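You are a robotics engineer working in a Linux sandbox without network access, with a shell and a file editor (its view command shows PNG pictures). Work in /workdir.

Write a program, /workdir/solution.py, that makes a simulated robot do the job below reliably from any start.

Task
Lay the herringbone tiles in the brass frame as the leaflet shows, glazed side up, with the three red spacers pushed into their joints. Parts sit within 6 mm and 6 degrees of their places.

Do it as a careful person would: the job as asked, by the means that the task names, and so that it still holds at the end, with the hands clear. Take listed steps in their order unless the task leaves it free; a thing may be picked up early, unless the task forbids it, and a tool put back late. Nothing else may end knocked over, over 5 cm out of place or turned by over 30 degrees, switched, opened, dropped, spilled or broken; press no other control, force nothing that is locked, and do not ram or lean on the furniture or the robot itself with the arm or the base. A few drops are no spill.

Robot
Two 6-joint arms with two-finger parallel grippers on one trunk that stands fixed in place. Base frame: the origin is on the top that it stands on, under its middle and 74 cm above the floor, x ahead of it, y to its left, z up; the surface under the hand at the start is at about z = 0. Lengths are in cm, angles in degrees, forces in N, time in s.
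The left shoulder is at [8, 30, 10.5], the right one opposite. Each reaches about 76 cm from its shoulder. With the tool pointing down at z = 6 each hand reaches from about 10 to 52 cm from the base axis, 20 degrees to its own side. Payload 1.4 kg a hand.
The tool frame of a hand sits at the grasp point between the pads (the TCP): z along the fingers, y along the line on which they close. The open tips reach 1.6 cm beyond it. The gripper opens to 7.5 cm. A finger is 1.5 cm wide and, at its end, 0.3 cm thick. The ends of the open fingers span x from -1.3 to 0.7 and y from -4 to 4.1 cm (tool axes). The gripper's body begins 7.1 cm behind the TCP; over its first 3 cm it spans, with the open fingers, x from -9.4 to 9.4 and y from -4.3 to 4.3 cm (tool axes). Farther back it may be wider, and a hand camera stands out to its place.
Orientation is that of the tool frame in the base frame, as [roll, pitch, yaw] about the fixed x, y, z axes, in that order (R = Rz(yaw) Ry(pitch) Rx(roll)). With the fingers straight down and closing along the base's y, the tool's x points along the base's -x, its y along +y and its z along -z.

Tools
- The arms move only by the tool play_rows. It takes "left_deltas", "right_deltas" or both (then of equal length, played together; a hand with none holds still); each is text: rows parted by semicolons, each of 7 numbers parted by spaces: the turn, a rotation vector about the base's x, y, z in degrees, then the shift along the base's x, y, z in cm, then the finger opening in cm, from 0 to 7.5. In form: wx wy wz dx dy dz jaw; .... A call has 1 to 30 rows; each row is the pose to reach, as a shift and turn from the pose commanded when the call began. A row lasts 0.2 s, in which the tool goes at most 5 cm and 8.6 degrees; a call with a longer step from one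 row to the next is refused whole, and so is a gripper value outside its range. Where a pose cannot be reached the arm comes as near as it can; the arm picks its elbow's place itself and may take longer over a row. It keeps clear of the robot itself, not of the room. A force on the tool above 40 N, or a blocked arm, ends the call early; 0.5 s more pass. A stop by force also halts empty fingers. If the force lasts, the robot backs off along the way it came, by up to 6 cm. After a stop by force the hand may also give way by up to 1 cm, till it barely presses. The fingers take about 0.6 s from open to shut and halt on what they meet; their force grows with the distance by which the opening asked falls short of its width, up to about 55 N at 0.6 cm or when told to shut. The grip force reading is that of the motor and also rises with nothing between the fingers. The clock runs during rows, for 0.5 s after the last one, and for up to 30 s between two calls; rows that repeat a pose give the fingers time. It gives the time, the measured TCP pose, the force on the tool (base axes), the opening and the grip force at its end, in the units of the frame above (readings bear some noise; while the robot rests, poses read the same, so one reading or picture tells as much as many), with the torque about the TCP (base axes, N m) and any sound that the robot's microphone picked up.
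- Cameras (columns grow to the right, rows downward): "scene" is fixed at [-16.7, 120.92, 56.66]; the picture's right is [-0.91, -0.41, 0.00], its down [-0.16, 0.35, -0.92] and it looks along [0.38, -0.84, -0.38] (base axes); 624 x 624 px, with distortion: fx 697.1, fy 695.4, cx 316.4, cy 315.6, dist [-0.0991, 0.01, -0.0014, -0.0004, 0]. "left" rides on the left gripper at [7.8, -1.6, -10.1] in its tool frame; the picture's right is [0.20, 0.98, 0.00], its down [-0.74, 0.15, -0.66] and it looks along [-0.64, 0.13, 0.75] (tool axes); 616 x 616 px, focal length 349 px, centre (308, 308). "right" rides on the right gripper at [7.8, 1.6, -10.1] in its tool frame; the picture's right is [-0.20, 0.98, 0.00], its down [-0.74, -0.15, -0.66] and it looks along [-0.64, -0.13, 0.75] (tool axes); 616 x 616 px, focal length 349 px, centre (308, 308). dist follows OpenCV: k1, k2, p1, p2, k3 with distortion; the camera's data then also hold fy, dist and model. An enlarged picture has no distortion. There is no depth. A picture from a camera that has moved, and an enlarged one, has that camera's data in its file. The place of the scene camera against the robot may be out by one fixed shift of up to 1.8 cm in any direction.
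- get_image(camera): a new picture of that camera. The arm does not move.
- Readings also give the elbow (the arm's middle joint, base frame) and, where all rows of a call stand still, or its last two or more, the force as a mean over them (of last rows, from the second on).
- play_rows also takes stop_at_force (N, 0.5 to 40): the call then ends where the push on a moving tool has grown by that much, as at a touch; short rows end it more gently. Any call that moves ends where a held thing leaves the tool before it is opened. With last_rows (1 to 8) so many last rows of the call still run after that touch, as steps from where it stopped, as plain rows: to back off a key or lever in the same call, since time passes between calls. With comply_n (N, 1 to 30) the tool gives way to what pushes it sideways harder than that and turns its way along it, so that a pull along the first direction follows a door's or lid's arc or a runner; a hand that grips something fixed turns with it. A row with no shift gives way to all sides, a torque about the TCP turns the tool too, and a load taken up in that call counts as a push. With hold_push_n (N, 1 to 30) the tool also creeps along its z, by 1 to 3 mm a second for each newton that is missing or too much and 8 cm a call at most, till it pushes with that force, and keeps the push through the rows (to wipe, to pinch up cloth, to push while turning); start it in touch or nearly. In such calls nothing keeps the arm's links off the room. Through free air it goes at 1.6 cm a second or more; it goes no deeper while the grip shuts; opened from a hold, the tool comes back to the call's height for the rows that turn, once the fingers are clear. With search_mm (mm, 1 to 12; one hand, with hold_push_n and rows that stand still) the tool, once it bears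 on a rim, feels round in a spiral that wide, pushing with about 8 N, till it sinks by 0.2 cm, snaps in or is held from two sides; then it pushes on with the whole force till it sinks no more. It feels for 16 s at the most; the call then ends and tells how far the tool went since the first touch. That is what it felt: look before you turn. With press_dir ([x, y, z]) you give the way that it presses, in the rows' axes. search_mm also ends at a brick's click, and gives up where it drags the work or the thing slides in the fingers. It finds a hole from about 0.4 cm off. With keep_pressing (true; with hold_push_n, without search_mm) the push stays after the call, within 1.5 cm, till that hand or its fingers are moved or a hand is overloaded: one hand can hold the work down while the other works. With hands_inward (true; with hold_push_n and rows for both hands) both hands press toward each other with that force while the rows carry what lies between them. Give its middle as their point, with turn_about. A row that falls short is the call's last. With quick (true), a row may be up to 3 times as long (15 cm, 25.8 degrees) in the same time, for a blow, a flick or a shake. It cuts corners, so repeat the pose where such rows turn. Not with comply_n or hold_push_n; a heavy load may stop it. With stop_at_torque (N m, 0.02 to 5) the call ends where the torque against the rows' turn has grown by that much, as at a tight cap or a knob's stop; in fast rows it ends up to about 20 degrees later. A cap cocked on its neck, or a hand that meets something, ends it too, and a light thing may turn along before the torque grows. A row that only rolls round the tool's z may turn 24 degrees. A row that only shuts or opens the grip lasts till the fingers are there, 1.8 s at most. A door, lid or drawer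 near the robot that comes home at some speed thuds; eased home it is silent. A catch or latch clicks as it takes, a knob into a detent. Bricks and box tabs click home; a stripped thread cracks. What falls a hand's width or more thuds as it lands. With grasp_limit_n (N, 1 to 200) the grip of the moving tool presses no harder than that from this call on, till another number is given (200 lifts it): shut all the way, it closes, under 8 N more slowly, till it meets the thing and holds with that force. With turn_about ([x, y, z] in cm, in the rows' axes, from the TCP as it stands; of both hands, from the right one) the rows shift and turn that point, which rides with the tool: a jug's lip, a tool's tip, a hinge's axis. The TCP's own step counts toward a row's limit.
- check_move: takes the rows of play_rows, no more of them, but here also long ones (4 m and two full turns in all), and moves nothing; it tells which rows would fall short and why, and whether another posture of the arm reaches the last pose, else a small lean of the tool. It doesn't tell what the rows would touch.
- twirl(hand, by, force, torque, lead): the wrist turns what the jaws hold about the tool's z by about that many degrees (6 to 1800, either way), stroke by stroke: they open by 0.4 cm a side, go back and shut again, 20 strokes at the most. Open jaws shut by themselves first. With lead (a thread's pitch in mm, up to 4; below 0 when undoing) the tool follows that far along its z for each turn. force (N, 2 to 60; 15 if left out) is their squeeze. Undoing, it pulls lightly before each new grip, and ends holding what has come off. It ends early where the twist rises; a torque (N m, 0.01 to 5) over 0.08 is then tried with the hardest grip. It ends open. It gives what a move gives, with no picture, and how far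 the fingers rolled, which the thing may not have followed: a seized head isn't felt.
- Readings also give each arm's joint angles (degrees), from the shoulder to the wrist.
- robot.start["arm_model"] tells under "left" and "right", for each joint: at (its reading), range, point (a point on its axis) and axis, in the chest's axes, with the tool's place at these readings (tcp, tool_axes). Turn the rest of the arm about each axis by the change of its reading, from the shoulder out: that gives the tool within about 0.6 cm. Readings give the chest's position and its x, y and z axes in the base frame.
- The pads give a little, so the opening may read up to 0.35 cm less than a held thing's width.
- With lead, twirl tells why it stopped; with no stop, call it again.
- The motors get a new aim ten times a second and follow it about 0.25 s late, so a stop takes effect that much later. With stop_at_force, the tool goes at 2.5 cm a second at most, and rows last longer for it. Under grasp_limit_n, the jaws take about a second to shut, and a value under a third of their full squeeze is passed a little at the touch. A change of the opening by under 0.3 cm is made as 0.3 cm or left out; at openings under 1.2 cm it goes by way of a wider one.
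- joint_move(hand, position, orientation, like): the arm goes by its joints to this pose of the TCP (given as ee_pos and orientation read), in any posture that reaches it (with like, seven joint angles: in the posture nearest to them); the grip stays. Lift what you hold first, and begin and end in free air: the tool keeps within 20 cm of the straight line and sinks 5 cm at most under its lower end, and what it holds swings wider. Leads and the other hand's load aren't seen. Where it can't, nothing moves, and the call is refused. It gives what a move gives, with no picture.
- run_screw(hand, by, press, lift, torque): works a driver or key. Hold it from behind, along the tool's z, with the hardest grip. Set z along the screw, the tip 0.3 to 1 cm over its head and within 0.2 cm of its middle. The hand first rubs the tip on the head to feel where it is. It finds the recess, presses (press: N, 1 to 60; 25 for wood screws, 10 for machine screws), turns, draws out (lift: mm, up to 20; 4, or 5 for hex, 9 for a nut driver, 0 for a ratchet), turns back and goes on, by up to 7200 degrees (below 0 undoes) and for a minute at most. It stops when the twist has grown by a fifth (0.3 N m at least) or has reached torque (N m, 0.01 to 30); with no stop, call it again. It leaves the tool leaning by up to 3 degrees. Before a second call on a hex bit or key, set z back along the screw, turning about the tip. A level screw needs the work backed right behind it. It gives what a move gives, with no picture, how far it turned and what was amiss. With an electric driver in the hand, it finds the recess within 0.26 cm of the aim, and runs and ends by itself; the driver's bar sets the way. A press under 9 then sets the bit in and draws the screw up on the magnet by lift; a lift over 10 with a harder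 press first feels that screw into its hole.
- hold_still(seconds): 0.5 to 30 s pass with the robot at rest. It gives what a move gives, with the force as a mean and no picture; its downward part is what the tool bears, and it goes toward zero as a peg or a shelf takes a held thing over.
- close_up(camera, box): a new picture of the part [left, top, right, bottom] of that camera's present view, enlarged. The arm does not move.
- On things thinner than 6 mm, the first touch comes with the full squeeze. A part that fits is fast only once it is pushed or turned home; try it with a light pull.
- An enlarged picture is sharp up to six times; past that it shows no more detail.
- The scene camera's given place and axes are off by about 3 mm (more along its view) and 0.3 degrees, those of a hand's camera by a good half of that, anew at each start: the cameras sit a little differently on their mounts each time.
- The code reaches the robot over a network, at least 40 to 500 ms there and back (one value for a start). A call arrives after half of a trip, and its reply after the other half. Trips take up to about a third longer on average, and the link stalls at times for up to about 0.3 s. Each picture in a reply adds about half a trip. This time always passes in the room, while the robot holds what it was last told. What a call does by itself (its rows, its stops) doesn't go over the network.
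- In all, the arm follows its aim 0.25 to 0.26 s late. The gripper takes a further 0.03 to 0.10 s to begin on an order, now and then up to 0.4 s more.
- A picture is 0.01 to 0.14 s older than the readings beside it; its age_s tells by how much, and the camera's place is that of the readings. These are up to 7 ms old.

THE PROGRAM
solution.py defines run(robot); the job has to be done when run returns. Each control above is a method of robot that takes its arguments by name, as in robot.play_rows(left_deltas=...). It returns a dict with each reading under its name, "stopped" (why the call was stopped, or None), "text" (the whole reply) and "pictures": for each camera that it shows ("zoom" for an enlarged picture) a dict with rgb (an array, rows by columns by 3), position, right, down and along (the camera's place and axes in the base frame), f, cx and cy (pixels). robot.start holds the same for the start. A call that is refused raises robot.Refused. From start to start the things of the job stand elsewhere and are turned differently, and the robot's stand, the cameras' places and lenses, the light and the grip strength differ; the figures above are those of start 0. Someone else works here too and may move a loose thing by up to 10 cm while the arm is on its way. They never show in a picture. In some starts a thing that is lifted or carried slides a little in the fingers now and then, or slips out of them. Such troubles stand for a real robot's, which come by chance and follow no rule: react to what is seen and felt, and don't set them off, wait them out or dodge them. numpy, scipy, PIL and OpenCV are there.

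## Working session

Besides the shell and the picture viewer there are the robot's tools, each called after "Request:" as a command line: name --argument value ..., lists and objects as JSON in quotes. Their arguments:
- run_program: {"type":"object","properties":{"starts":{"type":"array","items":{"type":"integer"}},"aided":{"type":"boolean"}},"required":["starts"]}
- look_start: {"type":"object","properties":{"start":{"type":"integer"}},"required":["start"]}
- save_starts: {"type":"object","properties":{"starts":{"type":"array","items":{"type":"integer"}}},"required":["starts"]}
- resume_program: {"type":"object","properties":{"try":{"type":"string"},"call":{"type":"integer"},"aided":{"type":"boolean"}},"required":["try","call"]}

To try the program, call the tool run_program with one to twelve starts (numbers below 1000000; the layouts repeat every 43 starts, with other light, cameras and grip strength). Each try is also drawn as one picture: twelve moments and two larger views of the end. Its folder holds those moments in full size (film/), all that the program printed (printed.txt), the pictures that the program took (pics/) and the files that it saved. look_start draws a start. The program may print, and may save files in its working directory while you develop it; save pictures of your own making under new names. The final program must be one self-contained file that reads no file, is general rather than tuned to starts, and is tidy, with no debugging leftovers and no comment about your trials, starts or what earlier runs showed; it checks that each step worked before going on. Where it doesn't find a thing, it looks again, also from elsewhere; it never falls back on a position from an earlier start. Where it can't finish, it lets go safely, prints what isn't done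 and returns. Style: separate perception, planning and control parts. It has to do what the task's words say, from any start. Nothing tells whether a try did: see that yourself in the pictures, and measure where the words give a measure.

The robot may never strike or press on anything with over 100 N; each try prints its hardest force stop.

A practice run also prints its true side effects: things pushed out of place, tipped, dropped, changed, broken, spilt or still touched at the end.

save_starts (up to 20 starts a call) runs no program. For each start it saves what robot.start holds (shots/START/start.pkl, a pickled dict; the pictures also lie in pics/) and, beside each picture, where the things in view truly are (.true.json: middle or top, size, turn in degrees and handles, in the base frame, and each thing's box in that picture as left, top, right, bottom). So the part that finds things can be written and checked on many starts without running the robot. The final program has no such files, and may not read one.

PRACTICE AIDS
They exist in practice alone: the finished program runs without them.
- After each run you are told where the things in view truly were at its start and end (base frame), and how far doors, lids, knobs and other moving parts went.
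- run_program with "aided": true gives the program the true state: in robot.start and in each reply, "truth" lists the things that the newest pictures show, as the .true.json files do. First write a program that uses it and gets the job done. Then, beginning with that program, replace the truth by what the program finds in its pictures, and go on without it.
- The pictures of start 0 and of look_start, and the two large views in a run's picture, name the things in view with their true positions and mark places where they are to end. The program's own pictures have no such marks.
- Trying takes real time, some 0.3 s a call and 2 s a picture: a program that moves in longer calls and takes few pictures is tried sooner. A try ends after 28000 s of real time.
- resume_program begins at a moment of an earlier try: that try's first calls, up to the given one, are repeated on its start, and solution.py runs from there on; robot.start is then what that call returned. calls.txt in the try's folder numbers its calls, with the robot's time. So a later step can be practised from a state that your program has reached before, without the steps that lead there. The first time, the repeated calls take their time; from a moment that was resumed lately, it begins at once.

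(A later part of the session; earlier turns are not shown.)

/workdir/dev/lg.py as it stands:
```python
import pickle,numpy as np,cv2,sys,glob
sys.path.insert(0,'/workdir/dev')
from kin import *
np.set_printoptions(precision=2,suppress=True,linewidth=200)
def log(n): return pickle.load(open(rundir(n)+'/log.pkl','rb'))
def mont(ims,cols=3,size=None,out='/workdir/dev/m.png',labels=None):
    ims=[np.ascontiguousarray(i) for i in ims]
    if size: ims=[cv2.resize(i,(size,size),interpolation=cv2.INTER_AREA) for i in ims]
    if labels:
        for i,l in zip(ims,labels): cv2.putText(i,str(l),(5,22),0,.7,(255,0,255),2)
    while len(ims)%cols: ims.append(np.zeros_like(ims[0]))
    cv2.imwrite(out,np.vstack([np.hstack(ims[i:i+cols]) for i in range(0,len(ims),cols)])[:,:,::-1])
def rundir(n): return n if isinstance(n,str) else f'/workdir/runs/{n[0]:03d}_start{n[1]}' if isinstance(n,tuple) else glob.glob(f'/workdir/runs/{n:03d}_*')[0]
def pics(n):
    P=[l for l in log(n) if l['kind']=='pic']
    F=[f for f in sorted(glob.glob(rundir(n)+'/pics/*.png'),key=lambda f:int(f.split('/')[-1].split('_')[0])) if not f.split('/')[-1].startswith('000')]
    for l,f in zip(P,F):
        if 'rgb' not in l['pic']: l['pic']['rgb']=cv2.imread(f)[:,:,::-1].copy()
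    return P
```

```bash
cd /workdir; cat src/p9_hands.py src/p8_control.py
```

```text
# ======================================================================================
# Control: taking, setting down and pushing things
# ======================================================================================

class Hands:
    """The handling steps; each checks its outcome and raises a Setback if it has failed."""
    # In a slide the command lies this far under the fingertips, and moves this far between looks.
    SLIDE_PRESS, SLIDE_STEP = 0.85, 2.0
    FULL_GRIP, TOWING_GRIP, LIGHT_GRIP = 200, 15, 8
    # A tile drops between fingers that are barely open, which keeps it from drifting sideways.
    GUIDING = TILE_WIDTH + 0.18
    # Where to feel for the joint, about the spot at which the pictures have it.
    PECKS = [(0, 0), (0.14, 0.14), (-0.14, -0.14), (0.14, -0.14), (-0.14, 0.14),
             (0.28, 0), (-0.28, 0), (0, 0.28), (0, -0.28)]

    def __init__(self, rig):
        self.rig, self.world = rig, rig.world

    def inspect(self, arm, thing):
        """Measures a resting thing from where the arm is; tells whether it showed well enough."""
        view, seen = self.rig.look(arm)
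        if isinstance(thing, Tile) or thing not in seen:
            return thing in seen
        enlarged = self.rig.enlarged(arm, view.camera, thing.middle, 2.9)
        return self.world.measure_spacer(thing, view_of(enlarged, view.tool))

    def withdraw(self, arm, height=HOVER):
        """Goes straight up, or as far as the joints allow."""
        room = self.rig.room(arm.side)
        rise = next((rise for rise in (height, height * 0.7) if room.margin(arm.tool.raised(rise)) > 1), height * 0.4)
        arm.glide(arm.tool.raised(rise))

    def pick(self, arm, thing, hold):
        """Takes a thing from the hover above it."""
        tile, rough = isinstance(thing, Tile), hold.opening == ROUGH_OPENING
        above = 1.3 if tile else 2.6 if rough else 1.9
        arm.glide(drawn_back(thing.pose @ hold.grasp, above + 0.1), hold.opening)
        if tile and hold.opening < TILE_OPENINGS[0]:
            self.rig.look(arm)
        grasp = thing.pose @ hold.grasp
        arm.settle(drawn_back(grasp, above), 0.1, tries=2)
        arm.glide(grasp, pace=0.5)
        note("pick: first", arm.error(grasp), arm.force)  #DEV
        if arm.error(grasp)[0][2] > -0.8:
            arm.settle(grasp, 0.08)
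        note("pick: down", arm.error(grasp), arm.force)  #DEV
        shift = arm.error(grasp)[0]
        if norm(shift[:2]) > 0.3 or shift[2] < -0.25:
            self.world.disturb(thing)
            raise Setback(f"the fingers met something on their way down to the {thing}")
        arm.set_jaw(0.0, grasp_limit_n=self.LIGHT_GRIP if rough else self.FULL_GRIP)
        note("pick: shut", arm.error(grasp), arm.gap)  #DEV
        if not (tile or rough) and arm.gap > 2 * Spacer.FLANGE - 0.45:
            # The fingers have caught the flange, so they try a little farther up the knob.
            arm.set_jaw(SPACER_OPENINGS[0])
            arm.settle(grasp.shifted(0.5 * np.maximum(thing.pose.R[:, 2], [-1, -1, 0])), 0.08)
            arm.set_jaw(0.0)
            note("pick: again", arm.error(grasp), arm.gap)  #DEV
        if not self.fits(arm.gap, thing, hold):
            arm.set_jaw(hold.opening)
            self.world.disturb(thing)
            raise Setback(f"the fingers didn't close on the {thing}")
        self.world.take_off(thing)
        thing.pose = arm.tool.inverse @ thing.pose
        arm.held, arm.hold = thing, hold
        arm.glide(arm.tool.raised(0.8), pace=0.4)
        self.check_grip(arm)
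        self.withdraw(arm, HOVER - 0.8)
        self.check_grip(arm)

    @staticmethod
    def fits(gap, thing, hold):
        """Whether the opening of the shut fingers is that of a good grip on a thing."""
        if hold.opening == ROUGH_OPENING:
            return 0.9 < gap < 3.4
        width = TILE_WIDTH if isinstance(thing, Tile) else 2 * Spacer.KNOB
        return width - 0.42 < gap < width + 0.15

    def check_grip(self, arm):
        if not self.fits(arm.gap, arm.held, arm.hold):
            raise Setback(f"the {arm.held} has slipped in the fingers")

    def look_holding(self, arm):
        """Measures the held thing and the surroundings; tells whether the thing showed."""
        self.check_grip(arm)
        picture, thing = self.rig.picture(arm), arm.held
        if isinstance(thing, Tile):
            measured = measure_held_tile(picture, thing)
        else:
            measured = measure_held_spacer(self.rig.enlarged(arm, picture.camera(Pose()), thing.middle, 2.6), thing)
        self.rig.look(arm, picture)
        note("held", measured, thing.pose.p, rotation_vector(thing.pose.R @ DOWN), "residual", arm.residual)  #DEV
        return measured

    def let_go(self, arm, *openings):
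        arm.ease_off()
        thing = arm.held
        arm.held, thing.pose = None, arm.tool @ thing.pose
        self.world.put_on(thing)
        for opening in openings:
            arm.set_jaw(opening)
        arm.glide(arm.tool.raised(1.0), pace=0.5)
        self.withdraw(arm, HOVER - 1.0)

    def abandon(self, arm):
        """Opens the fingers after the held thing has got away from them."""
        self.world.lose(arm.held, arm.tool.p)
        arm.held = None
        arm.set_jaw(TILE_RELEASE)

    def carry(self, arm, target):
        self.rig.travel(arm, (target @ arm.held.pose.inverse).raised(HOVER))
        self.check_grip(arm)

    def set_aside(self, arm, target):
        """Sets the held thing down on the table."""
        thing, tile = arm.held, isinstance(arm.held, Tile)
        self.carry(arm, target)
        self.look_holding(arm)
        room = self.rig.room(arm.side)
        if not tile:
            target = set_down(thing, target.p * [1, 1, 0], arm.tool.R @ thing.pose.R)
        tool = target @ thing.pose.inverse
        opening = TILE_OPENINGS[1] if tile else max(arm.hold.opening, SPACER_OPENINGS[0])
        spare = room.clearance(Pose.stack([tool]), opening)[0]
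        if footprint_room(room, thing, target) < 0.6 or room.margin(tool) < 1 or spare < -0.6:
            raise Setback(f"there is no room for the {thing} at the chosen place")
        tool = tool.raised(max(-spare - 0.1, 0))
        arm.glide(tool.raised(0.8))
        arm.glide(tool, pace=0.4)
        self.check_grip(arm)
        self.let_go(arm, opening)

    def lower_and_leave(self, arm):
        """Sets the held thing down on whatever lies under it."""
        points = (arm.tool @ arm.held.pose).apply(arm.held.hull)
        arm.glide(arm.tool.raised(0.1 - (points[:, 2] - self.world.ground(points)).min()), pace=0.5)
        self.let_go(arm, arm.gap + 1.0)

    def slide(self, arm, tile, touch, goal, fine):
        """Slides a tile under the fingertips, from the hover above it; goal gives its aim.

        The soft arm winds up by about a centimetre before the tile follows, so a fine slide goes
        by sight. A coarse one also goes on where the view is too flat to make the tile out.
        """
        def missing():
            return tile.aligned(goal()).step_to(goal()) * [1, 1, 0, 0, 0, 1]

        def followed():
            return tile in self.rig.look(arm)[1] or (not fine and tile in self.world.things)

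        tolerance = 0.07 if fine else 0.8
        arm.glide((tile.pose @ touch).raised(0.9), SLIDE_OPENING)
        if not followed():
            raise Setback(f"the {tile} doesn't show under the fingers")
        arm.settle((tile.pose @ touch).raised(0.5), 0.15, tries=2)
        arm.glide(tile.pose @ touch, pace=0.5)
        press = self.SLIDE_PRESS * arm.softness
        for _ in range(3):
            if arm.lag[2] > 0.2 - press:
                arm.push(arm.give * max(-press - arm.lag[2], -0.7 * press))
        note("slide: down", arm.error(tile.pose @ touch), arm.lag[:3], arm.force)  #DEV
        slack, first_touch = np.r_[unit(missing()[:3]) * 0.4, 0, 0, 0], (tile.pose.inverse @ arm.tool).p
        for _ in range(12):
            step, grip = missing(), arm.tool.inverse @ tile.pose
            note("slide", step, arm.windup[:2], arm.lag[2], arm.force, tile.pose.p, grip.inverse.p - touch.p)  #DEV
            arrived = norm(step[:2]) < tolerance and abs(step[5]) < 13 * tolerance
            if arrived or norm(arm.windup[:2]) > 1.4 + press or norm(grip.inverse.p - first_touch) > 1.3:
                break
            press = self.SLIDE_PRESS * arm.softness
            move = arm.tool.step_to(tile.pose.nudged(step * min(self.SLIDE_STEP / norm(step[:2]), 1)) @ grip.inverse)
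            arm.push(move + slack + arm.give * np.clip(-press - arm.lag[2], -0.4, 0.3))
            slack = 0
            tile.pose = tile.pose.nudged(tile.pose.step_to(arm.tool @ grip) * [1, 1, 0, 0, 0, 1])
            self.world.disturb(tile)
            if not followed():
                break
        arm.push(-0.8 * arm.windup)
        arm.ease_off()
        self.withdraw(arm)
        self.world.disturb(tile)

    def drag(self, arm, tile, touch, opening, shift):
        """Rakes or tows a tile along the table, from the hover above it."""
        slack = RAKE_SLACK if opening == RAKE_OPENING else 0.0
        arm.glide((tile.pose @ touch).raised(1.6), opening)
        self.rig.look(arm)
        start = tile.pose @ touch
        arm.settle(start.raised(1.3), 0.15, tries=2)
        arm.glide(start, pace=0.5)
        arm.settle(start, 0.15, tries=2)
        note("drag: down", arm.error(start), arm.lag[:3], arm.force)  #DEV
        self.world.disturb(tile)
        if arm.error(start)[0][2] < -0.4:
            raise Setback(f"the fingers don't get down beside the {tile}")
        if opening == TOW_OPENING:
            arm.set_jaw(0.0, grasp_limit_n=self.TOWING_GRIP)
            note("drag: shut", arm.gap)  #DEV
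        try:
            for share in np.linspace(0, 1, int(norm(shift) / 3) + 2)[1:]:
                if arm.gap < 2 or norm(arm.lag[:3]) > 2.5:
                    break
                if norm(arm.lag[:3]) > 1.1 and arm.force[2] > 2:
                    # Fingertips that rub on the table hold the soft arm back.
                    start = start.raised(0.3)
                arm.glide(start.shifted(shift * share), pace=0.5)
                note("drag", arm.error(start.shifted(shift * share)), arm.lag[:3], arm.force, arm.gap)  #DEV
            arm.ease_off()
        finally:
            arm.set_jaw(opening)
        moved = unit(shift) * max((arm.tool.p - start.p) @ unit(shift) - slack, 0)
        tile.pose = tile.pose.shifted(moved)
        self.world.disturb(tile, doubt=(0.7, 20.0))
        arm.glide(start.shifted(moved).raised(0.4))
        self.withdraw(arm)

    def lay(self, arm, target, goal):
        """Lowers the held tile into its place; goal gives that place as the map has it."""
        tile = arm.held
        self.carry(arm, target)

        def aim():
            """The tool's pose for letting go, and the height of the tile's face at that."""
            if not self.look_holding(arm):
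                raise Setback(f"the {tile} doesn't show between the fingers")
            room = self.rig.room(arm.side)
            release = release_pose(room, tile, tile.pose.inverse, goal(), most_drop=1.6)
            if release is None or room.margin(release @ tile.pose.inverse) < 1:
                raise Setback(f"the {tile} can't be laid as it is held")
            return release @ tile.pose.inverse, release.p[2]

        def align(level, tolerance):
            """Brings the tile over its place at a level; tells whether it got down that far."""
            for _ in range(4):
                tool, release = aim()
                pose = tool.raised(max(level - release, 0))
                shift, turn = arm.error(pose)
                note("lay: align", round(level, 2), shift, turn, arm.lag[:3])  #DEV
                if shift[2] < -0.3 and arm.lag[2] < -0.55:
                    return False
                if norm(shift[:2]) < tolerance and abs(turn[2]) < 8 * tolerance and abs(shift[2]) < 0.15:
                    break
                arm.settle(pose, tolerance / 2, tries=3)
            return True

        over, inside = LAID_TOP + TILE_THICK + 0.35, LAID_TOP + 0.25
        for _ in range(2):
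            tool, release = aim()
            arm.glide(tool.raised(max(over - release, 0)))
            align(over, 0.09)
            arm.glide(arm.tool.raised(max(inside, release) - (arm.tool @ tile.pose).p[2]), pace=0.3)
            if align(inside, 0.08):
                break
            self.withdraw(arm, 2.5)
        else:
            raise Setback(f"the {tile} doesn't go down into its place")
        if release < inside:
            arm.glide(arm.tool.raised(release - inside), pace=0.3)
        self.let_go(arm, self.GUIDING, TILE_RELEASE)

    def insert(self, arm, target, goal):
        """Feels the held spacer's blades into their joint and pushes them home."""
        spacer, above = arm.held, Spacer.BLADE + 0.25
        self.carry(arm, target)

        def aim(offset=(0, 0)):
            if not (self.look_holding(arm) and spacer.turn_known):
                raise Setback("the spacer doesn't show between the fingers")
            tool = goal() @ Pose([*offset, 0]) @ spacer.pose.inverse
            room = self.rig.room(arm.side)
            if room.margin(tool) < 1 or room.clearance(Pose.stack([tool]), SPACER_RELEASE)[0] < -0.2:
                raise Setback("the spacer can't be put in as it is held")
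            return tool

        tool = aim()
        arm.glide(tool.raised(above + 0.8))
        for offset in self.PECKS:
            arm.glide(tool.raised(above), pace=0.5)
            for _ in range(4):
                tool = aim(offset)
                shift, turn = arm.error(tool.raised(above))
                note("insert: above", offset, shift, turn)  #DEV
                arm.settle(tool.raised(above), 0.04)
                if norm(shift[:2]) < 0.1 and norm(turn) < 1.5:
                    break
            for height in (0.6, 0.25, -0.3):
                arm.glide(tool.raised(height), pace=0.3)
                note("insert: down", height, arm.error(tool), arm.force, arm.lag[:3])  #DEV
            if arm.error(tool)[0][2] > -0.5:
                break
            arm.ease_off()
        else:
            raise Setback("the spacer doesn't find its joint")
        self.press_home(arm, tool)
        if self.look_holding(arm) and (arm.tool @ spacer.pose).p[2] > LAID_TOP + 0.3:
            raise Setback("the spacer doesn't go all the way into its joint")
        self.let_go(arm, SPACER_RELEASE)

    @staticmethod
    def press_home(arm, tool):
        """Presses straight down firmly, and harder while the tool stays above a pose."""
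        for _ in range(9):
            arm.push(arm.tool.step_to(tool) * [0.6, 0.6, 0, 0.3, 0.3, 0] - 0.5 * arm.give)
            note("insert: press", arm.error(tool), arm.force, arm.lag[:3])  #DEV
            seated = arm.error(tool)[0][2] > -0.12
            if -arm.lag[2] > (1.7 if seated else 4.0) or arm.force[2] > 26:
                break
        arm.ease_off()

# ======================================================================================
# Control
# ======================================================================================

class Setback(Exception):
    """A step that didn't work out; the job looks again and plans anew."""


def call(robot, control, **arguments):
    try:
        return getattr(robot, control)(**arguments)
    except robot.Refused as refusal:
        raise Setback(f"{control} was refused ({refusal})") from refusal


class Arm:
    """One arm. Poses given to it are true ones; it steers by the difference from its readings.

    The soft joints trail the command. That lag is made up for only as far as friction explains
    it, so that an arm that has met something doesn't wind up against it.
    """
    ROW_SHIFT, ROW_TURN, MOST_ROWS = 3.6, 7.0, 24
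    FRICTION_SHIFT, FRICTION_TURN = 0.6, 1.0
    # How much each joint gives to a torque, in relation to the first.
    COMPLIANCE = np.array([1, 1, 1, 2.5, 7, 7])

    def __init__(self, robot, side, world):
        self.robot, self.side, self.world = robot, side, world
        self.optics = Optics(side)
        self.jaw, self.held, self.hold, self.parked = WIDE_OPEN, None, None, False
        self.residual, self.way_back = np.zeros(6), None
        self.read(robot.start)
        self.command = self.reading

    def read(self, reply):
        turn = Rotation.from_euler("xyz", reply[f"{self.side}_orientation"], degrees=True).as_matrix()
        self.reading = Pose(reply[f"{self.side}_ee_pos"], turn)
        self.q = joint_angles(self.side, self.reading)
        self.gap = reply[f"{self.side}_finger_gap"]
        self.force = np.array(reply[f"{self.side}_wrist_force"])

    @property
    def calibration(self):
        return self.world.belief.calibration[self.side]

    @property
    def tool(self):
        """The true pose of the tool, as the readings and the last picture tell it."""
        return self.calibration.true_pose(self.q).nudged(self.residual)

    def seen_at(self, tool):
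        self.residual = self.calibration.true_pose(self.q).step_to(tool)

    @property
    def lag(self):
        return self.reading.step_to(self.command)

    @property
    def softness(self):
        """How the hand gives to a push from below here, in relation to a middling reach."""
        reach = norm((self.reading.p - shoulder(self.side))[:2]) / 34
        return max(reach, np.clip(reach + 0.25, 0.7, 1)) ** 2

    @property
    def give(self):
        """The step that the tool makes when a force from straight below lifts it by 1 cm."""
        moved = tool_pose(self.side, self.q + 0.1 * np.eye(6))
        levers = moved.apply([UP * TIP])[:, 0, 2] - self.reading.apply(UP * TIP)[2]
        step = (self.COMPLIANCE * levers) @ [self.reading.step_to(moved[joint]) for joint in range(6)]
        return step / step[2]

    @property
    def windup(self):
        """The part of the lag that doesn't come from pressing straight down."""
        return self.lag - self.give * self.lag[2]

    @property
    def friction_lag(self):
        lag = self.lag.reshape(2, 3)
        most = np.array([self.FRICTION_SHIFT, self.FRICTION_TURN])
        return (unit(lag) * np.minimum(norm(lag), most)[:, None]).ravel()

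    def play(self, commands, jaw=None, **options):
        """Plays a row for each commanded pose; it is a setback if the robot stops early."""
        self.jaw, self.parked = self.jaw if jaw is None else jaw, False
        steps = [self.command.step_to(command) for command in commands]
        rows = "; ".join(" ".join(f"{value:.3f}" for value in (*step[3:], *step[:3], self.jaw)) for step in steps)
        reply = call(self.robot, "play_rows", **{f"{self.side}_deltas": rows}, **options)
        self.read(reply)
        stopped = reply["stopped"] or next((key for key in reply if "out of reach" in key), None)
        self.command = self.reading if stopped else commands[-1]
        if stopped:
            self.world.guard_stops += "robot's body" in f"{stopped} {reply.get(stopped)}"
            raise Setback(f"the {self.side} arm stopped ({stopped})")

    def follow(self, way, jaw=None, pace=1.0):
        """Goes along joint readings through free air, setting off and arriving gently."""
        way = np.vstack([joint_angles(self.side, self.command), way])
        poses = tool_pose(self.side, way)
        lengths = [max(norm(step[:3]) / self.ROW_SHIFT, norm(step[3:]) / self.ROW_TURN, 1e-6)
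                   for step in (poses[k].step_to(poses[k + 1]) for k in range(len(way) - 1))]
        marks = np.r_[0, np.cumsum(lengths)] / pace
        speeds = np.ones(int(np.ceil(marks[-1] + 1.0)))
        speeds[[0, -1]] = 0.5
        times = np.cumsum(speeds) / speeds.sum() * marks[-1]
        postures = np.stack([np.interp(times, marks, joint) for joint in way.T], 1)
        for part in np.array_split(postures, -(-len(postures) // self.MOST_ROWS)):
            self.play(list(tool_pose(self.side, part)), jaw)
            if norm(self.lag[:3]) > 2.5:
                raise Setback(f"the {self.side} arm is held up on its way")
        self.command = self.reading.nudged(self.friction_lag)

    def reading_for(self, target):
        return tool_pose(self.side, self.calibration.angles_for(target.nudged(-self.residual)))

    def ramp(self, step, count, jaw=None):
        """Moves the command by a step in some rows, and waits a row for the tool."""
        shares = np.r_[np.linspace(0, 1, min(int(count) + 1, self.MOST_ROWS) + 1)[1:], 1]
        self.play([self.command.nudged(share * step) for share in shares], jaw)

    def glide(self, target, jaw=None, pace=1.0):
        """Goes straight to a pose."""
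        step = self.command.step_to(self.reading_for(target).nudged(self.friction_lag))
        self.ramp(step, max(norm(step[:3]) / 1.5, norm(step[3:]) / 5) / pace, jaw)

    def error(self, target):
        """How far the fingertips are from where a pose has them, and the turn that is missing."""
        step = self.tool.step_to(target)
        return target.apply(UP * TIP) - self.tool.apply(UP * TIP), step[3:]

    def settle(self, target, tolerance=0.05, tries=4):
        """Works against the joints' friction till the tool is at a pose."""
        for _ in range(tries):
            shift, turn = self.error(target)
            if norm(shift) < tolerance and norm(turn) < 8 * tolerance:
                break
            self.glide(target)

    def set_jaw(self, jaw, **options):
        self.play([self.command], jaw, **options)

    def push(self, step):
        """Moves the command slowly by a step, whatever the tool does."""
        self.ramp(step, max(norm(step[:3]) / 0.6, norm(step[3:]) / 3))

    def ease_off(self):
        """Takes back the part of the command that only presses on something."""
        if norm(self.lag[:3]) > 0.45:
            self.push(-self.lag * (1 - 0.2 / norm(self.lag[:3])))


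class Rig:
    """The robot as a whole: moves that keep clear of things, and pictures that go into the map."""
    TRAVEL_OPENING = 2.0

    def __init__(self, robot, world):
        self.robot, self.world = robot, world
        self.arms = {side: Arm(robot, side, world) for side in SIGN}
        self.aim = None

    @property
    def angles(self):
        return {side: arm.q for side, arm in self.arms.items()}

    def room(self, side, without=()):
        return Room(side, self.world, without)

    def rooms(self, without=()):
        return {side: self.room(side, without) for side in SIGN}

    def travel(self, arm, target, jaw=None):
        """Takes an arm to a pose in free air, with the other one out of the way."""
        self.aim = (arm.side, target)
        self.park(self.arms[OTHER[arm.side]])
        self.move(arm, target, jaw)

    def hover(self, arm, pose, opening):
        """Takes an arm over a pose, with the fingers wide open for a good view if there is room."""
        spare = self.room(arm.side).clearance(pose.shifted(UP * np.array([[HOVER], [HOVER - 1.5]])), WIDE_OPEN)
        self.travel(arm, pose.raised(HOVER), WIDE_OPEN if spare.min() > 0.8 else opening)

    def way_to(self, arm, target, other_angles=None):
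        load = np.vstack([box.corners for box in arm.held.boxes()]) if arm.held else None
        room = Room(arm.side, self.world, other_angles=other_angles)
        return room.route(arm.q, target, round(arm.gap, 1) if arm.held else self.TRAVEL_OPENING, load)

    def move(self, arm, target, jaw=None):
        """Goes to a pose with the fingers close together; where there is no way, it backs out."""
        way = self.way_to(arm, target, self.angles[OTHER[arm.side]])
        back, arm.way_back = arm.way_back, None
        if arm.jaw > self.TRAVEL_OPENING:
            arm.set_jaw(self.TRAVEL_OPENING)
        if way is None:
            if back is not None and not arm.held:
                arm.follow(back)
            raise Setback(f"no clear way for the {arm.side} arm")
        arm.way_back = np.vstack([way[::-1], arm.q])
        if np.abs(way[-1] - arm.q).max() > 12:
            arm.residual = np.zeros(6)
        arm.follow(way, pace=0.75 if arm.held else 1.0)
        if jaw is not None:
            arm.set_jaw(jaw)

    def park(self, arm):
        if not arm.parked:
            self.move(arm, arm.calibration.true_pose(park_angles(arm.side)))
            arm.parked = True

    def picture(self, arm):
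        data = call(self.robot, "get_image", camera=arm.side)["pictures"][arm.side]
        return Picture(data, arm.optics, self.angles, arm.gap)

    def enlarged(self, arm, camera, point, half):
        """An enlarged picture of the surroundings, half cm each way, of a point."""
        centre, depth = camera.project(point)
        size = 2 * camera.centre.mean()
        reach = np.clip(half * camera.f / depth, size / 12, size / 3)
        centre = np.clip(centre, reach, size - reach)
        box = [int(value) for value in (*(centre - reach), *(centre + reach))]
        data = call(self.robot, "close_up", camera=arm.side, box=box)["pictures"]["zoom"]
        return Picture(data, arm.optics, self.angles, arm.gap)

    def look(self, arm, picture=None):
        """Takes a picture into the map; gives its view and the things seen in it."""
        view, seen = self.world.digest(picture or self.picture(arm), arm.held)
        arm.seen_at(view.tool)
        return view, seen
```

```bash
cd /workdir; sed -n '/^class Panel/,$p' src/p7_transfers.py; sed -n '/^def rest_pose/,/^def find_tiles/p' src/p2_pictures.py
```

```text
class Panel:
    """The pattern in the frame: the parts' places, and which parts lie in them."""
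    SHIFT, TURN = 0.5, 5.2

    def __init__(self, world):
        self.world = world
        self.put_off = Counter()

    def nominal(self, place):
        return self.world.frame.pose @ cell_pose(place.row, place.column, LAID_TOP, place.yaw)

    @staticmethod
    def outline(place):
        """The points of a part that have to pass between its neighbours."""
        if isinstance(place, Junction):
            return np.vstack([grid([0], [-0.9, -0.6, 0.6, 0.9], [-0.4]), grid([0.6, 0.9], [0], [-0.4])])
        return Tile(place.colour, place.long, None).edges().points[1::3] * [1, 1, 0] - UP * 0.6

    def goal(self, place):
        """A part's pose, set midway between its neighbours as they lie."""
        laid = {tile.slot: tile for tile in self.world.tiles if tile.slot}
        boxes = [box for slot in SLOTS if slot != place
                 for box in (laid.get(slot) or Tile(slot.colour, slot.long, self.nominal(slot))).boxes()]
        return centred(self.nominal(place), self.outline(place), boxes + self.world.frame.boxes()[:4])

    def goals(self, place):
        """The poses that a part's symmetry makes equal to its goal."""
        period = 360 if isinstance(place, Junction) else 180 if place.long else 90
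        goal = self.goal(place)
        return [goal @ Pose(R=about_z(yaw)) for yaw in np.arange(0.0, 360, period)]

    def goal_like(self, place, pose):
        """The one of a place's equal goals that is turned most like a pose."""
        return min(self.goals(place), key=lambda goal: norm(goal.step_to(pose)[3:]))

    def offset(self, thing, place):
        """The step from a place to a part, in the place's axes."""
        nominal = self.nominal(place)
        return Pose().step_to(nominal.inverse @ (thing.aligned(nominal) if isinstance(thing, Tile) else thing.pose))

    def near(self, thing, place, shift, turn):
        if isinstance(thing, Tile) != isinstance(place, Slot) or (isinstance(thing, Tile) and not thing.like(place)):
            return False
        offset = self.offset(thing, place)
        return norm(offset[:2]) < shift and abs(offset[5]) < turn

    def take_stock(self):
        """Notes for each part the place in which it lies."""
        for tile in self.world.tiles:
            lies_flat = tile.flat and abs(tile.pose.p[2] - LAID_TOP) < 0.3
            tile.slot = next((slot for slot in SLOTS if lies_flat and self.near(tile, slot, self.SHIFT, self.TURN)), None)
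        for spacer in self.world.spacers:
            stands = spacer.measured and spacer.pose.tilt < 8 and spacer.pose.p[2] < LAID_TOP + 0.35
            spacer.junction = next((junction for junction in JUNCTIONS
                                    if stands and self.near(spacer, junction, self.SHIFT, self.TURN)), None)

    def empty(self, places):
        """The empty ones of some places in the leaflet's order, save that those put off come later."""
        taken = [tile.slot for tile in self.world.tiles] + [spacer.junction for spacer in self.world.spacers]
        return sorted((place for place in places if place not in taken),
                      key=lambda place: (isinstance(place, Junction), self.put_off[place] // 3))

    def crooked(self, tile):
        """Whether a laid tile takes up so much of a joint that its neighbour may not fit."""
        step = Pose().step_to(self.goal(tile.slot).inverse @ tile.aligned(self.nominal(tile.slot)))
        return (np.abs(step[:2]) + np.radians(abs(step[5])) * tile.half[1::-1]).max() > 0.27

    def hindrances(self, place):
        """The laid tiles that leave a place too little room, and would not once set straight."""
        points = self.goal(place).apply(self.outline(place))
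        least, gains = 0.085 if isinstance(place, Junction) else 0.15, {}
        for tile in self.world.tiles:
            gap = tile.boxes()[0].distance(points).min()
            if tile.slot and gap < least:
                gains[tile] = tile.boxes(self.goal(tile.slot))[0].distance(points).min() - gap
        return [tile for tile in sorted(gains, key=gains.get, reverse=True) if gains[tile] > 0.05]

    def over_frame(self, thing):
        local = self.world.frame.pose.local(thing.pose.apply(thing.hull))
        return np.abs(local[:, :2]).max(1).min() < RIM_OUTER + 0.6
def rest_pose(tile, pose, supports):
    """How a tile comes to lie on the table and some boxes when it is lowered at a pose's place."""
    x, y = tile.half[:2] - 0.1
    points = grid(np.linspace(-x, x, 26 if tile.long else 13), np.linspace(-y, y, 13), [0])
    base = flat_pose(*pose.apply(-UP * TILE_THICK)[:2], 0, pose.yaw)
    plane = linprog(UP, -(points + UP), -heights(supports, base.apply(points)), bounds=(None, None)).x
    slope = rotation(np.degrees(np.arctan([plane[1], -plane[0], 0])))
    return base @ Pose(UP * plane[2], slope) @ Pose(UP * TILE_THICK)


def fit_resting(view, tile, pose, freedom, blockers):
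    """Fits a tile from a start pose; gives the share of its edges that show, or 0, and its pose."""
    trial = copy(tile)
    trial.pose = pose
    fit = fit_edges(view.picture, view.tool, [trial], np.diag(np.r_[Belief.WOBBLE, freedom]), np.zeros(12),
                    REACHES, view.picture.clear, blockers)
    pose, camera = pose.nudged(fit.step[6:]), view.picture.camera(view.tool.nudged(fit.step[:6]))
    return fit.support[0].share * tile.judge(fit.support[0], view.picture, camera, pose, blockers).pinned, pose


def find_rest(view, tile, floor, supports, blockers, unexplained):
    """The pose, flat on the floor or leaning on supports, that a picture bears out best, or None.

    With unexplained set, the tile may also lie on something that is not known.
    """
    centre, tight = view.camera.project(tile.pose.p)[0], spread(1.0, 8.0, 0.05, 0.5)

    def at_level(level):
        return flat_pose(*view.camera.on_level(centre, level), tile.pose.yaw)

    level, blockers = TILE_THICK + heights(floor, tile.pose.p), blockers + supports
    share, flat = fit_resting(view, tile, at_level(level), spread(1.0, 8.0), blockers)
    sunk = min((box.distance(flat.apply(tile.face(0.4) - UP * 0.6)).min() for box in supports + floor), default=1)
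    options, starts = [(share + 0.1 * (share > 0) - 0.25 * (sunk < 0), flat)], [flat]
    for shift in grid([0, -0.7, 0.7], [0, -0.7, 0.7], [0]) if options[0][0] < 0.98 else []:
        pose = rest_pose(tile, at_level(level + 0.4).shifted(shift), floor + supports)
        if all(norm(pose.step_to(start)[2:5] * [8, 1, 1]) > 3.5 for start in starts):
            starts.append(pose)
            share, pose = fit_resting(view, tile, Pose(at_level(pose.p[2]).p, pose.R), tight, blockers)
            rest = rest_pose(tile, pose, floor + supports)
            if norm(rest.step_to(flat)[2:5] * [8, 1, 1]) > 3.5:
                options += [(share, pose), fit_resting(view, tile, rest, spread(1.0, 8.0, 0.1, 1.5), blockers)]
    share, pose = max(options, key=lambda option: option[0])
    if share < 0.6 and unexplained:
        tilts = [rotation([x, y, 0]) for x, y in ((0, 0), (15, 0), (-15, 0), (0, 15), (0, -15))]
        share, pose = max((fit_resting(view, tile, at_level(level + 0.9) @ Pose(R=tilt), spread(1.0, 8.0, 0.7, 9.0),
                                       blockers) for tilt in tilts), key=lambda option: option[0])
        share *= share > 0.75 and -0.3 < pose.apply(tile.hull)[:, 2].min() - level + TILE_THICK < 1.4
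    return pose if share > 0.5 else None


def find_tiles(camera, colour, mask, unknown, face_level):
```

```bash
cd /workdir; grep -n -B14 "couldn't be approached" runs/024_start42/notes.txt | cut -c1-230 | head -50; cat dev/hooks.py | head -60
```

```text
181-[476 p108] lay: align 2.65 [-0.1   0.06 -0.28] [-0.27  0.17 -0.01] [-0.03 -0.04 -0.07]
182-[480 p109] held True [ 2.86 -0.03  1.11] [  -0.35   -1.09 -179.77] residual [ 0.01 -0.05 -0.    0.13 -0.07 -0.  ]
183-[480 p109] lay: align 2.65 [0.11 0.01 0.17] [-0.06 -0.18  0.21] [ 0.14 -0.01  0.31]
184-[484 p110] held True [ 2.88 -0.03  1.1 ] [  -0.25   -1.   -179.77] residual [-0.01 -0.07  0.    0.13  0.03 -0.11]
185-[484 p110] lay: align 2.65 [0.12 0.   0.05] [ 0.31 -0.2  -0.11] [ 0.06 -0.09  0.26]
186-[488 p111] held True [ 2.88 -0.02  1.1 ] [  -0.17   -1.16 -179.85] residual [-0.04  0.   -0.    0.13  0.02  0.01]
187-[488 p111] lay: align 2.65 [ 0.06 -0.06  0.04] [-0.11  0.04 -0.02] [0.2  0.04 0.37]
188-[496 p112] PLACED long white tile [ 0.07 -0.08  0.01 -0.05 -0.1  -1.31]
189-[496 p112] STEP 15
190-[502 p114] STEP 16
191-[512 p118] plan spacer [37.77 12.27  0.68] 31 left 0 3.4 1.0 False [22.   -4.    0.85] 6.4
192-[522 p122] plan spacer [37.76 12.28  0.65] 31 left 0 3.4 3.0 False [22.   -4.    0.85] 8.4
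193-[532 p126] plan spacer [37.76 12.25  0.65] 31 left 0 3.4 12.0 False [20.   -4.    0.85] 17.3
194-[542 p130] plan spacer [37.75 12.26  0.66] 31 left -15.0 4.6 21.66 False [16.    6.    0.88] 27.2
195:[542 p130] SETBACK the spacer couldn't be approached
196-[542 p130] STEP 17
197-[552 p134] plan spacer [37.77 12.26  0.68] 32 left 0 3.4 1.0 False [20.   -2.    0.85] 6.4
198-[562 p138] plan spacer [37.77 12.24  0.68] 32 left 0 3.4 3.0 False [20.   -2.    0.85] 8.4
199-[572 p142] plan spacer [37.76 12.24  0.68] 32 left 0 3.4 12.0 False [20.   -2.    0.85] 17.4
200-[582 p146] plan spacer [37.76 12.24  0.67] 32 left 0 3.4 40.0 False [12.   -2.    0.85] 46.1
201:[582 p146] SETBACK the spacer couldn't be approached
202-[582 p146] STEP 18
203-[592 p150] plan spacer [37.76 12.22  0.69] 32 left 0 3.4 1.0 False [12.   -2.    0.85] 7.1
204-[602 p154] plan spacer [37.75 12.22  0.69] 31 left 0 3.4 3.0 False [12.   -2.    0.85] 9.1
205-[612 p158] plan spacer [37.74 12.23  0.69] 31 left 0 3.4 12.0 False [12.   -2.    0.85] 18.1
206-[622 p162] plan spacer [37.75 12.22  0.69] 32 left 0 3.4 40.0 False [12.   -2.    0.85] 46.1
207:[622 p162] SETBACK the spacer couldn't be approached
208-[622 p162] STEP 19
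209-[632 p166] plan spacer [37.73 12.21  0.69] 31 left 0 3.4 1.0 False [12.   -2.    0.85] 7.1
210-[642 p170] plan spacer [37.72 12.21  0.65] 31 left 0 3.4 3.0 False [12.   -2.    0.85] 9.1
211-[652 p174] plan spacer [37.71 12.23  0.7 ] 31 left -45 3.4 3.05 False [20.   -2.    0.87] 9.6
212-[657 p176] plan spacer [37.74 12.25  0.66] 31 left -30 3.4 2.22 False [10.    8.    0.85] 8.2
213:[657 p176] SETBACK the spacer couldn't be approached


# ---- development hooks ----
import io as _io, zlib as _zlib, pickle as _pickle, traceback as _traceback, time as _time
np.set_printoptions(precision=2, suppress=True, linewidth=220)
_LOG, _NOTES = [], []
def note(*a):
    line = "[%d p%d] " % (len(_LOG), sum(l[0] in ("get_image", "close_up") for l in _LOG)) + " ".join(
        " ".join(str(np.round(v, 2)) for v in x) if isinstance(x, tuple) else str(x) for x in a)
    _NOTES.append(line)
    if globals().get("VERBOSE"): print(line)
def _strip(r):
    r = {k: v for k, v in r.items() if k != "text"}
    if "pictures" in r: r["pictures"] = {c: {k: v for k, v in p.items() if k != "rgb"} for c, p in r["pictures"].items()}
    return r
class _Logged:
    def __init__(self, robot):
        self.robot, self.start, self.Refused = robot, robot.start, robot.Refused
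    def __getattr__(self, name):
        def call(**kw):
            try: r = getattr(self.robot, name)(**kw)
            except self.Refused as e:
                _LOG.append((name, kw, {"refused": str(e)})); note("REFUSED", e); raise
            _LOG.append((name, kw, _strip(r)))
            return r
        return call
class _Pickler(_pickle.Pickler):
    def persistent_id(self, obj):
        if isinstance(obj, type) and globals().get(obj.__name__) is obj and obj.__module__ == Job.__module__: return obj.__name__
        if isinstance(obj, _Logged): return "robot"
_SNAPS, _step = [], Job.step
def _snap_step(self):
    if isinstance(self.rig.robot, _Logged):
        f = _io.BytesIO(); _Pickler(f).dump(self); _SNAPS.append((len(_LOG), _zlib.compress(f.getvalue(), 1)))
    note("STEP", len(_SNAPS) - 1)
    return _step(self)
Job.step = _snap_step
_run = run
def run(robot):
    t = _time.process_time()
    try: globals().get("experiment", _run)(_Logged(robot))
    except Exception: note("CRASH", _traceback.format_exc()[-1500:]); print(_NOTES[-1][-400:])
    finally:
        if "truth" in robot.start: _Logged(robot).get_image(camera="scene")
        _pickle.dump((_strip(robot.start), _LOG), open("log.pkl", "wb")); _pickle.dump(_SNAPS, open("snaps.pkl", "wb")); open("notes.txt", "w").write("\n".join(_NOTES) + "\n")
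        print("calls", len(_LOG), "pictures", sum(l[0] in ("get_image", "close_up") for l in _LOG), "cpu", round(_time.process_time() - t), "setbacks", sum("SETBACK" in n for n in _NOTES), "nudges", sum("NUDGE" in n for n in _NOTES))
```

```bash
cd /workdir/dev; cat > t60.py <<'E'
import sys
from lg import *
st,L=log('/workdir/runs/%s_start%s'%(sys.argv[1],sys.argv[2]))
a,b=int(sys.argv[3]),int(sys.argv[4])
p=sum(l[0] in ("get_image","close_up") for l in L[:a])
for k in range(a,b):
    n,kw,r=L[k]
    if n in("get_image","close_up"):
        p+=1; print(k,n,kw.get('camera'),'p',p); continue
    side='left' if 'left_deltas' in kw else 'right'
    rows=kw.get(side+'_deltas','').split(';')
    print(k,n,side,len(rows),rows[-1].strip(),'->',r.get(side+'_ee_pos'),r.get(side+'_orientation'),r.get('stopped'),r.get(side+'_wrist_force'))
E
python t60.py 024 42 500 524; cat show.py | head -30
```

```text
500 get_image left p 113
501 close_up left p 114
502 play_rows left 1 0.000 0.000 0.000 0.000 0.000 0.000 2.000 -> [41.92, 8.11, 8.13] [179.0, 5.0, 150.0] None [0.4, 0.7, 0.1]
503 play_rows left 8 -13.214 -29.376 27.595 -3.905 2.205 0.412 2.000 -> [38.07, 10.31, 8.46] [-176.0, 35.8, 180.0] None [1.5, -0.6, 0.0]
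504 play_rows left 1 0.000 0.000 0.000 0.000 0.000 0.000 7.500 -> [38.07, 10.28, 8.41] [-175.8, 36.2, -179.9] None [0.4, -0.3, -0.6]
505 get_image left p 115
506 close_up left p 116
507 play_rows left 1 0.000 0.000 0.000 0.000 0.000 0.000 2.000 -> [38.03, 10.28, 8.5] [-175.7, 36.3, -179.9] None [-0.5, 0.0, 0.2]
508 play_rows left 8 13.136 29.396 -27.327 4.193 -2.150 -0.713 2.000 -> [42.28, 8.03, 7.88] [179.0, 5.2, 150.4] None [-5.6, 4.1, -2.6]
509 play_rows left 1 0.000 0.000 0.000 0.000 0.000 0.000 7.500 -> [42.19, 8.06, 7.67] [178.9, 4.8, 150.3] None [1.6, -1.2, 0.5]
510 get_image left p 117
511 close_up left p 118
512 play_rows left 1 0.000 0.000 0.000 0.000 0.000 0.000 2.000 -> [42.22, 8.08, 7.87] [178.9, 4.8, 150.3] None [-1.4, 0.6, -0.6]
513 play_rows left 8 -13.155 -29.421 27.332 -4.252 2.128 0.677 2.000 -> [38.11, 10.33, 8.35] [-175.9, 36.1, -179.7] None [1.6, -0.9, -1.5]
514 play_rows left 1 0.000 0.000 0.000 0.000 0.000 0.000 7.500 -> [38.05, 10.3, 8.38] [-175.6, 36.2, -179.6] None [0.0, -1.3, -0.9]
515 get_image left p 119
516 close_up left p 120
517 play_rows left 1 0.000 0.000 0.000 0.000 0.000 0.000 2.000 -> [38.06, 10.31, 8.44] [-175.7, 36.3, -179.7] None [0.9, 0.7, -1.0]
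518 play_rows left 8 13.164 29.414 -27.374 4.225 -2.135 -0.691 2.000 -> [42.2, 8.06, 7.92] [178.9, 5.4, 150.5] None [-3.8, 2.2, -1.5]
519 play_rows left 1 0.000 0.000 0.000 0.000 0.000 0.000 7.500 -> [42.23, 8.06, 7.87] [178.9, 5.1, 150.3] None [-0.8, 0.1, -0.1]
520 get_image left p 121
521 close_up left p 122
522 play_rows left 1 0.000 0.000 0.000 0.000 0.000 0.000 2.000 -> [42.28, 8.01, 7.97] [178.9, 5.2, 150.1] None [-0.2, -0.5, 0.2]
523 play_rows left 8 -13.218 -29.274 27.578 -4.223 2.151 0.657 2.000 -> [37.95, 10.26, 8.38] [-175.7, 36.0, -179.9] None [4.0, -1.9, 0.6]
"""show.py run start picture-numbers... [crop=x0,y0,x1,y1] [cols=3] [size=..]: montage of a run's pictures (numbers as in the notes)"""
import sys,cv2,glob
from lg import *
a=[x for x in sys.argv[1:] if '=' not in x]; o=dict(x.split('=') for x in sys.argv[1:] if '=' in x)
d=rundir((int(a[0]),int(a[1])))
F=[f for f in sorted(glob.glob(d+'/pics/*.png'),key=lambda f:int(f.split('/')[-1].split('_')[0])) if not f.split('/')[-1].startswith('000')]
N=[n for x in a[2:] for n in (range(int(x.split(':')[0]),int(x.split(':')[1])+1) if ':' in x else [int(x)])]
ims=[]
for n in N:
    f=F[n-1 if n>0 else n]; im=cv2.imread(f)[:,:,::-1]
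    if 'crop' in o and 'zoom' not in f: x0,y0,x1,y1=map(int,o['crop'].split(',')); im=im[y0:y1,x0:x1]
    s=int(o.get('size',400)); ims.append(cv2.resize(im,(s,s),interpolation=cv2.INTER_AREA if s<len(im) else cv2.INTER_CUBIC))
mont(ims,int(o.get('cols',min(3,len(ims)))),labels=N)
```

```bash
cd /workdir/dev; python show.py 24 42 115:118 size=400 cols=4
```

```text
(no output)
```

View /workdir/dev/m.png

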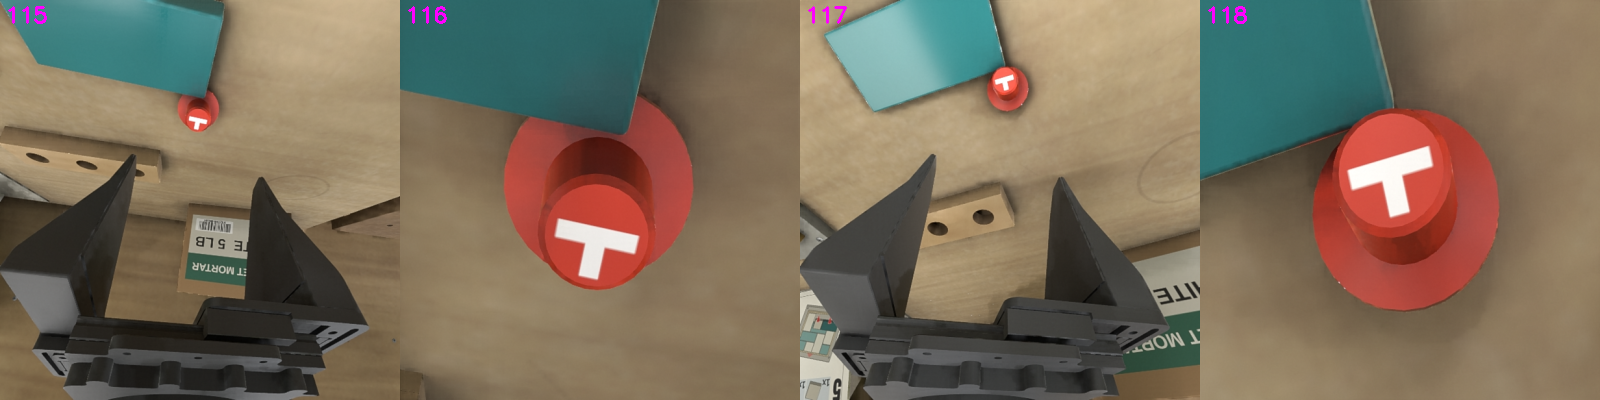

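```bash
cd /workdir; sed -n '1,/^def find_large_thing/p' src/p3_shapes.py | head -175
```

```text
# ======================================================================================
# Perception: the spacers
# ======================================================================================

def ring(radius, z):
    return about_z(np.arange(0.0, 360, 15)) @ [radius * 1.004, 0, z]


class Spacer:
    """A spacer; its pose lies under the middle of the flange, z up the knob, x along the T's stem."""
    KNOB, HEIGHT, FLANGE, BLADE = 0.8, 2.0, 1.4, 0.8
    GOOD_FIT, FAIR_FIT = 0.045, 0.1
    MIDDLE = np.array([0.0, 0.0, 0.7])
    BODY = [np.vstack([ring(FLANGE, 0), ring(FLANGE, 0.2), ring(KNOB, 0.4)]),
            np.vstack([ring(KNOB, 0), ring(KNOB, HEIGHT - 0.1), ring(KNOB - 0.1, HEIGHT)]),
            np.vstack([grid([-0.12, 0.12], [-0.9, 0.9], [0, -0.45]), grid([-0.05, 0.05], [-0.8, 0.8], [-BLADE])]),
            np.vstack([grid([0, 0.9], [-0.12, 0.12], [0, -0.45]), grid([0, 0.8], [-0.05, 0.05], [-BLADE])])]
    MARK = [grid([-0.125, 0.125], [-0.55, 0.55], [HEIGHT]), grid([0, 0.58], [-0.125, 0.125], [HEIGHT])]

    def __init__(self, pose):
        self.pose = pose
        self.measured, self.turn_known = False, False
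        self.sightings, self.weight, self.junction = 0, 0.0, None

    def __str__(self):
        return "spacer"

    @property
    def middle(self):
        return self.pose.apply(self.MIDDLE)

    @property
    def hull(self):
        return np.vstack(self.BODY)

    def sighted(self, middle, weight):
        """Takes a rough sighting into the mean of such, unless the pose has been measured."""
        self.sightings += 1
        if not self.measured:
            self.weight = 0.7 * self.weight + weight
            self.pose = self.pose.shifted((middle - self.middle) * weight / self.weight)

    def boxes(self, pose=None, margin=0.0):
        pose = pose or self.pose
        if not self.measured:
            return [Box(pose.raised(self.MIDDLE[2]), np.full(3, 1.6 + margin))]
        return [Box(pose @ Pose([0, 0, z]), np.array(half) + margin) for z, half in
                ((0.12, (1.3, 1.3, 0.15)), (1.0, (0.75, 0.75, 1.0)), (-0.4, (0.8, 0.8, 0.4)))]


def outline(mask, strength, unknown, count):
    """Points on a mask's border, set on the steepest fall of strength, away from unknown pixels."""
    contours = cv2.findContours(mask.astype(np.uint8), cv2.RETR_EXTERNAL, cv2.CHAIN_APPROX_NONE)[0]
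    points = np.vstack([contour[:, 0] for contour in contours]) + 0.5
    inside = (points > 3).all(1) & (points < np.array(mask.shape[::-1]) - 3).all(1)
    points = points[inside & (sample(grow(unknown, 3).astype(np.uint8), points, 0) == 0)]
    points = points[::max(1, len(points) // count)]
    if not len(points):
        return points
    soft = cv2.GaussianBlur(mask.astype(np.float32), (0, 0), 2.5)
    normals = -unit(np.stack([sample(slope, points) for slope in np.gradient(soft)[::-1]], 1))
    fall = -np.gradient(sample(strength, points[:, None] + np.arange(-3, 3.1, 0.5)[:, None] * normals[:, None]), axis=1)
    return points + (0.5 * refine_peak(fall, fall[:, 1:-1].argmax(1) + 1) - 3)[:, None] * normals


def match_outline(camera, pose, parts, pixels):
    """Pairs outline pixels with the nearest sides of some convex parts' joint silhouette."""
    options = []
    for part in parts:
        corners = camera.project(pose.apply(part))[0]
        hull = cv2.convexHull(corners.astype(np.float32), returnPoints=False)[:, 0]
        starts, ends = hull, np.roll(hull, -1)
        sides = corners[ends] - corners[starts]
        normals = unit(sides)[:, ::-1] * [1, -1]
        distances = pixels @ normals.T - (corners[starts] * normals).sum(1)
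        k = distances.argmax(1)
        along = ((pixels - corners[starts[k]]) * sides[k]).sum(1) / np.maximum(norm(sides[k]) ** 2, 1e-9)
        points = part[starts[k]] + np.clip(along, 0, 1)[:, None] * (part[ends[k]] - part[starts[k]])
        options.append(np.column_stack([distances.max(1), points, normals[k]]))
    options = np.array(options)
    best = options[options[:, :, 0].argmin(0), np.arange(len(pixels))]
    return Match(best[:, 1:4], pixels, best[:, 4:])


class SpacerSight:
    """The red outline and the white T of a spacer in an enlarged picture."""

    def __init__(self, picture, camera, middle, unknown):
        self.camera, self.unknown = camera, unknown
        centre, depth = camera.project(middle)
        self.scale = camera.f / depth
        parts = [(norm(blob - centre).min(), blob) for blob in
                 blobs(picture.colours["red"] & ~unknown, 0.5 * self.scale ** 2)]
        nearest = min((distance for distance, _ in parts), default=np.inf)
        self.shown = nearest < 2.0 * self.scale
        if not self.shown:
            return
        pixels = np.vstack([blob for distance, blob in parts if distance < nearest + 0.7 * self.scale])
        self.centre = pixels.mean(0)
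        self.mask = np.zeros(unknown.shape, bool)
        self.mask[tuple(pixels.astype(int).T[::-1])] = True
        mark = self.find_mark(picture)
        self.unknown = unknown | (grow(mark, int(0.33 * self.scale)) & ~self.mask)
        self.rim = outline(self.mask | grow(mark, 3), picture.redness, self.unknown, 160)
        self.mark = outline(mark, picture.rgb[..., 1], unknown, 50) if mark.any() else np.zeros((0, 2))
        self.shown = len(self.rim) > 30

    def find_mark(self, picture):
        """The pale strokes on the red; the knob's top turns greyish where it is seen at a slant."""
        green, size = np.log(picture.rgb[..., 1] + 8), 2 * int(0.24 * self.scale) + 1
        contrast = cv2.morphologyEx(green, cv2.MORPH_TOPHAT, cv2.getStructuringElement(cv2.MORPH_ELLIPSE, (size, size)))
        pinkness = picture.redness / (picture.rgb[..., 1] + 8)
        near = grow(self.mask, int(0.5 * self.scale)) & ~self.mask & ~self.unknown
        best = (0.25, np.zeros(near.shape, bool))
        for blob in blobs(near & (contrast > 0.2), 0.06 * self.scale ** 2):
            mark = np.zeros(near.shape, bool)
            mark[tuple(blob.astype(int).T[::-1])] = True
            mark &= green > np.percentile(green[mark], 80) - np.percentile(contrast[mark], 80) / 2
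            around, tone = grow(mark, 4) & ~grow(mark, 2) & ~self.unknown, np.median(pinkness[mark])
            if around.any() and tone > -0.2 and (pinkness[around] > tone + 0.08).mean() > 0.75:
                best = max(best, (self.mask[around].mean(), mark), key=lambda rated: rated[0])
        return best[1]

    def refine(self, pose, rounds, use_mark=True, sure=(1.5, 60.0)):
        """Fits a pose to the sight; sure tells how far, in cm and degrees, it may be from the start."""
        start, prior = pose, np.diag(np.repeat(sure, 3) ** -2.0)
        sets = [(Spacer.BODY, self.rim)] + [(Spacer.MARK, self.mark)] * (use_mark and len(self.mark) > 0)
        for tolerance in self.scale * np.geomspace(0.3, 0.035, rounds):
            information, pull = prior.copy(), -prior @ start.step_to(pose)
            misses = []
            for parts, pixels in sets:
                errors, points, slopes = edge_errors(self.camera, pose, match_outline(self.camera, pose, parts, pixels))
                rows = motion_slopes(points, slopes, pose.p)
                weights = 1 / (1 + (errors / tolerance) ** 2) / tolerance ** 2
                information += rows.T @ (rows * weights[:, None])
                pull -= rows.T @ (weights * errors)
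                misses.append(np.minimum(np.abs(errors) / self.scale, 0.2).mean())
            pose = pose.nudged(np.linalg.solve(information, pull))
        return sum(misses) + self.contradiction(pose), pose

    def contradiction(self, pose):
        """A cost for silhouette that isn't red, and for a T that shows or not against the pose."""
        model = np.zeros(self.mask.shape, np.uint8)
        for part in Spacer.BODY:
            fill_hull(model, self.camera, pose.apply(part))
        bare = ((model > 0) & ~self.mask & ~self.unknown).sum() / max(model.sum(), 1)
        top = pose.apply(UP * Spacer.HEIGHT)
        facing = 90 - angle_between(pose.R[:, 2], self.camera.pose.p - top)
        hidden = sample((~self.unknown).astype(np.uint8), self.camera.project(top)[0][None], 0)[0] == 0
        wrong = facing < 0 if len(self.mark) else facing > 25 and not hidden
        return 0.3 * bare + 0.1 * wrong

    def search(self):
        """The best pose from starts in all attitudes."""
        middle = self.camera.pose.p + self.camera.rays(self.centre) * self.camera.f / self.scale
        turns = [about_z(way) @ about_y(tilt) for tilt, count in ((0, 1), (35, 6), (70, 8), (108, 12), (150, 4))
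                 for way in np.linspace(0, 360, count, endpoint=False)]
        rough = sorted((self.refine(Pose(middle - turn @ Spacer.MIDDLE, turn), 5, use_mark=False) for turn in turns),
                       key=lambda rated: rated[0])
        distinct = []
        for _, pose in rough:
            if len(distinct) < 3 and all(angle_between(pose.R[:, 2], other.R[:, 2]) > 15 for other in distinct):
                distinct.append(pose)
        turned = [self.refine(pose @ Pose(R=about_z(yaw)), 7) for pose in distinct for yaw in np.arange(0.0, 360, 45)]
        return self.refine(min(turned, key=lambda rated: rated[0])[1], 10)


# ======================================================================================
# Perception: large things, found in all the survey's pictures at once
# ======================================================================================

Patch = namedtuple("Patch", "feature z x y weight")
FRAME_LOOK = [Patch("brass", 2.0, (-half, half), (-half, half), weight)
              for half, weight in ((12.4, -1), (11.1, 3), (10.1, -3), (8.8, 1))]
```

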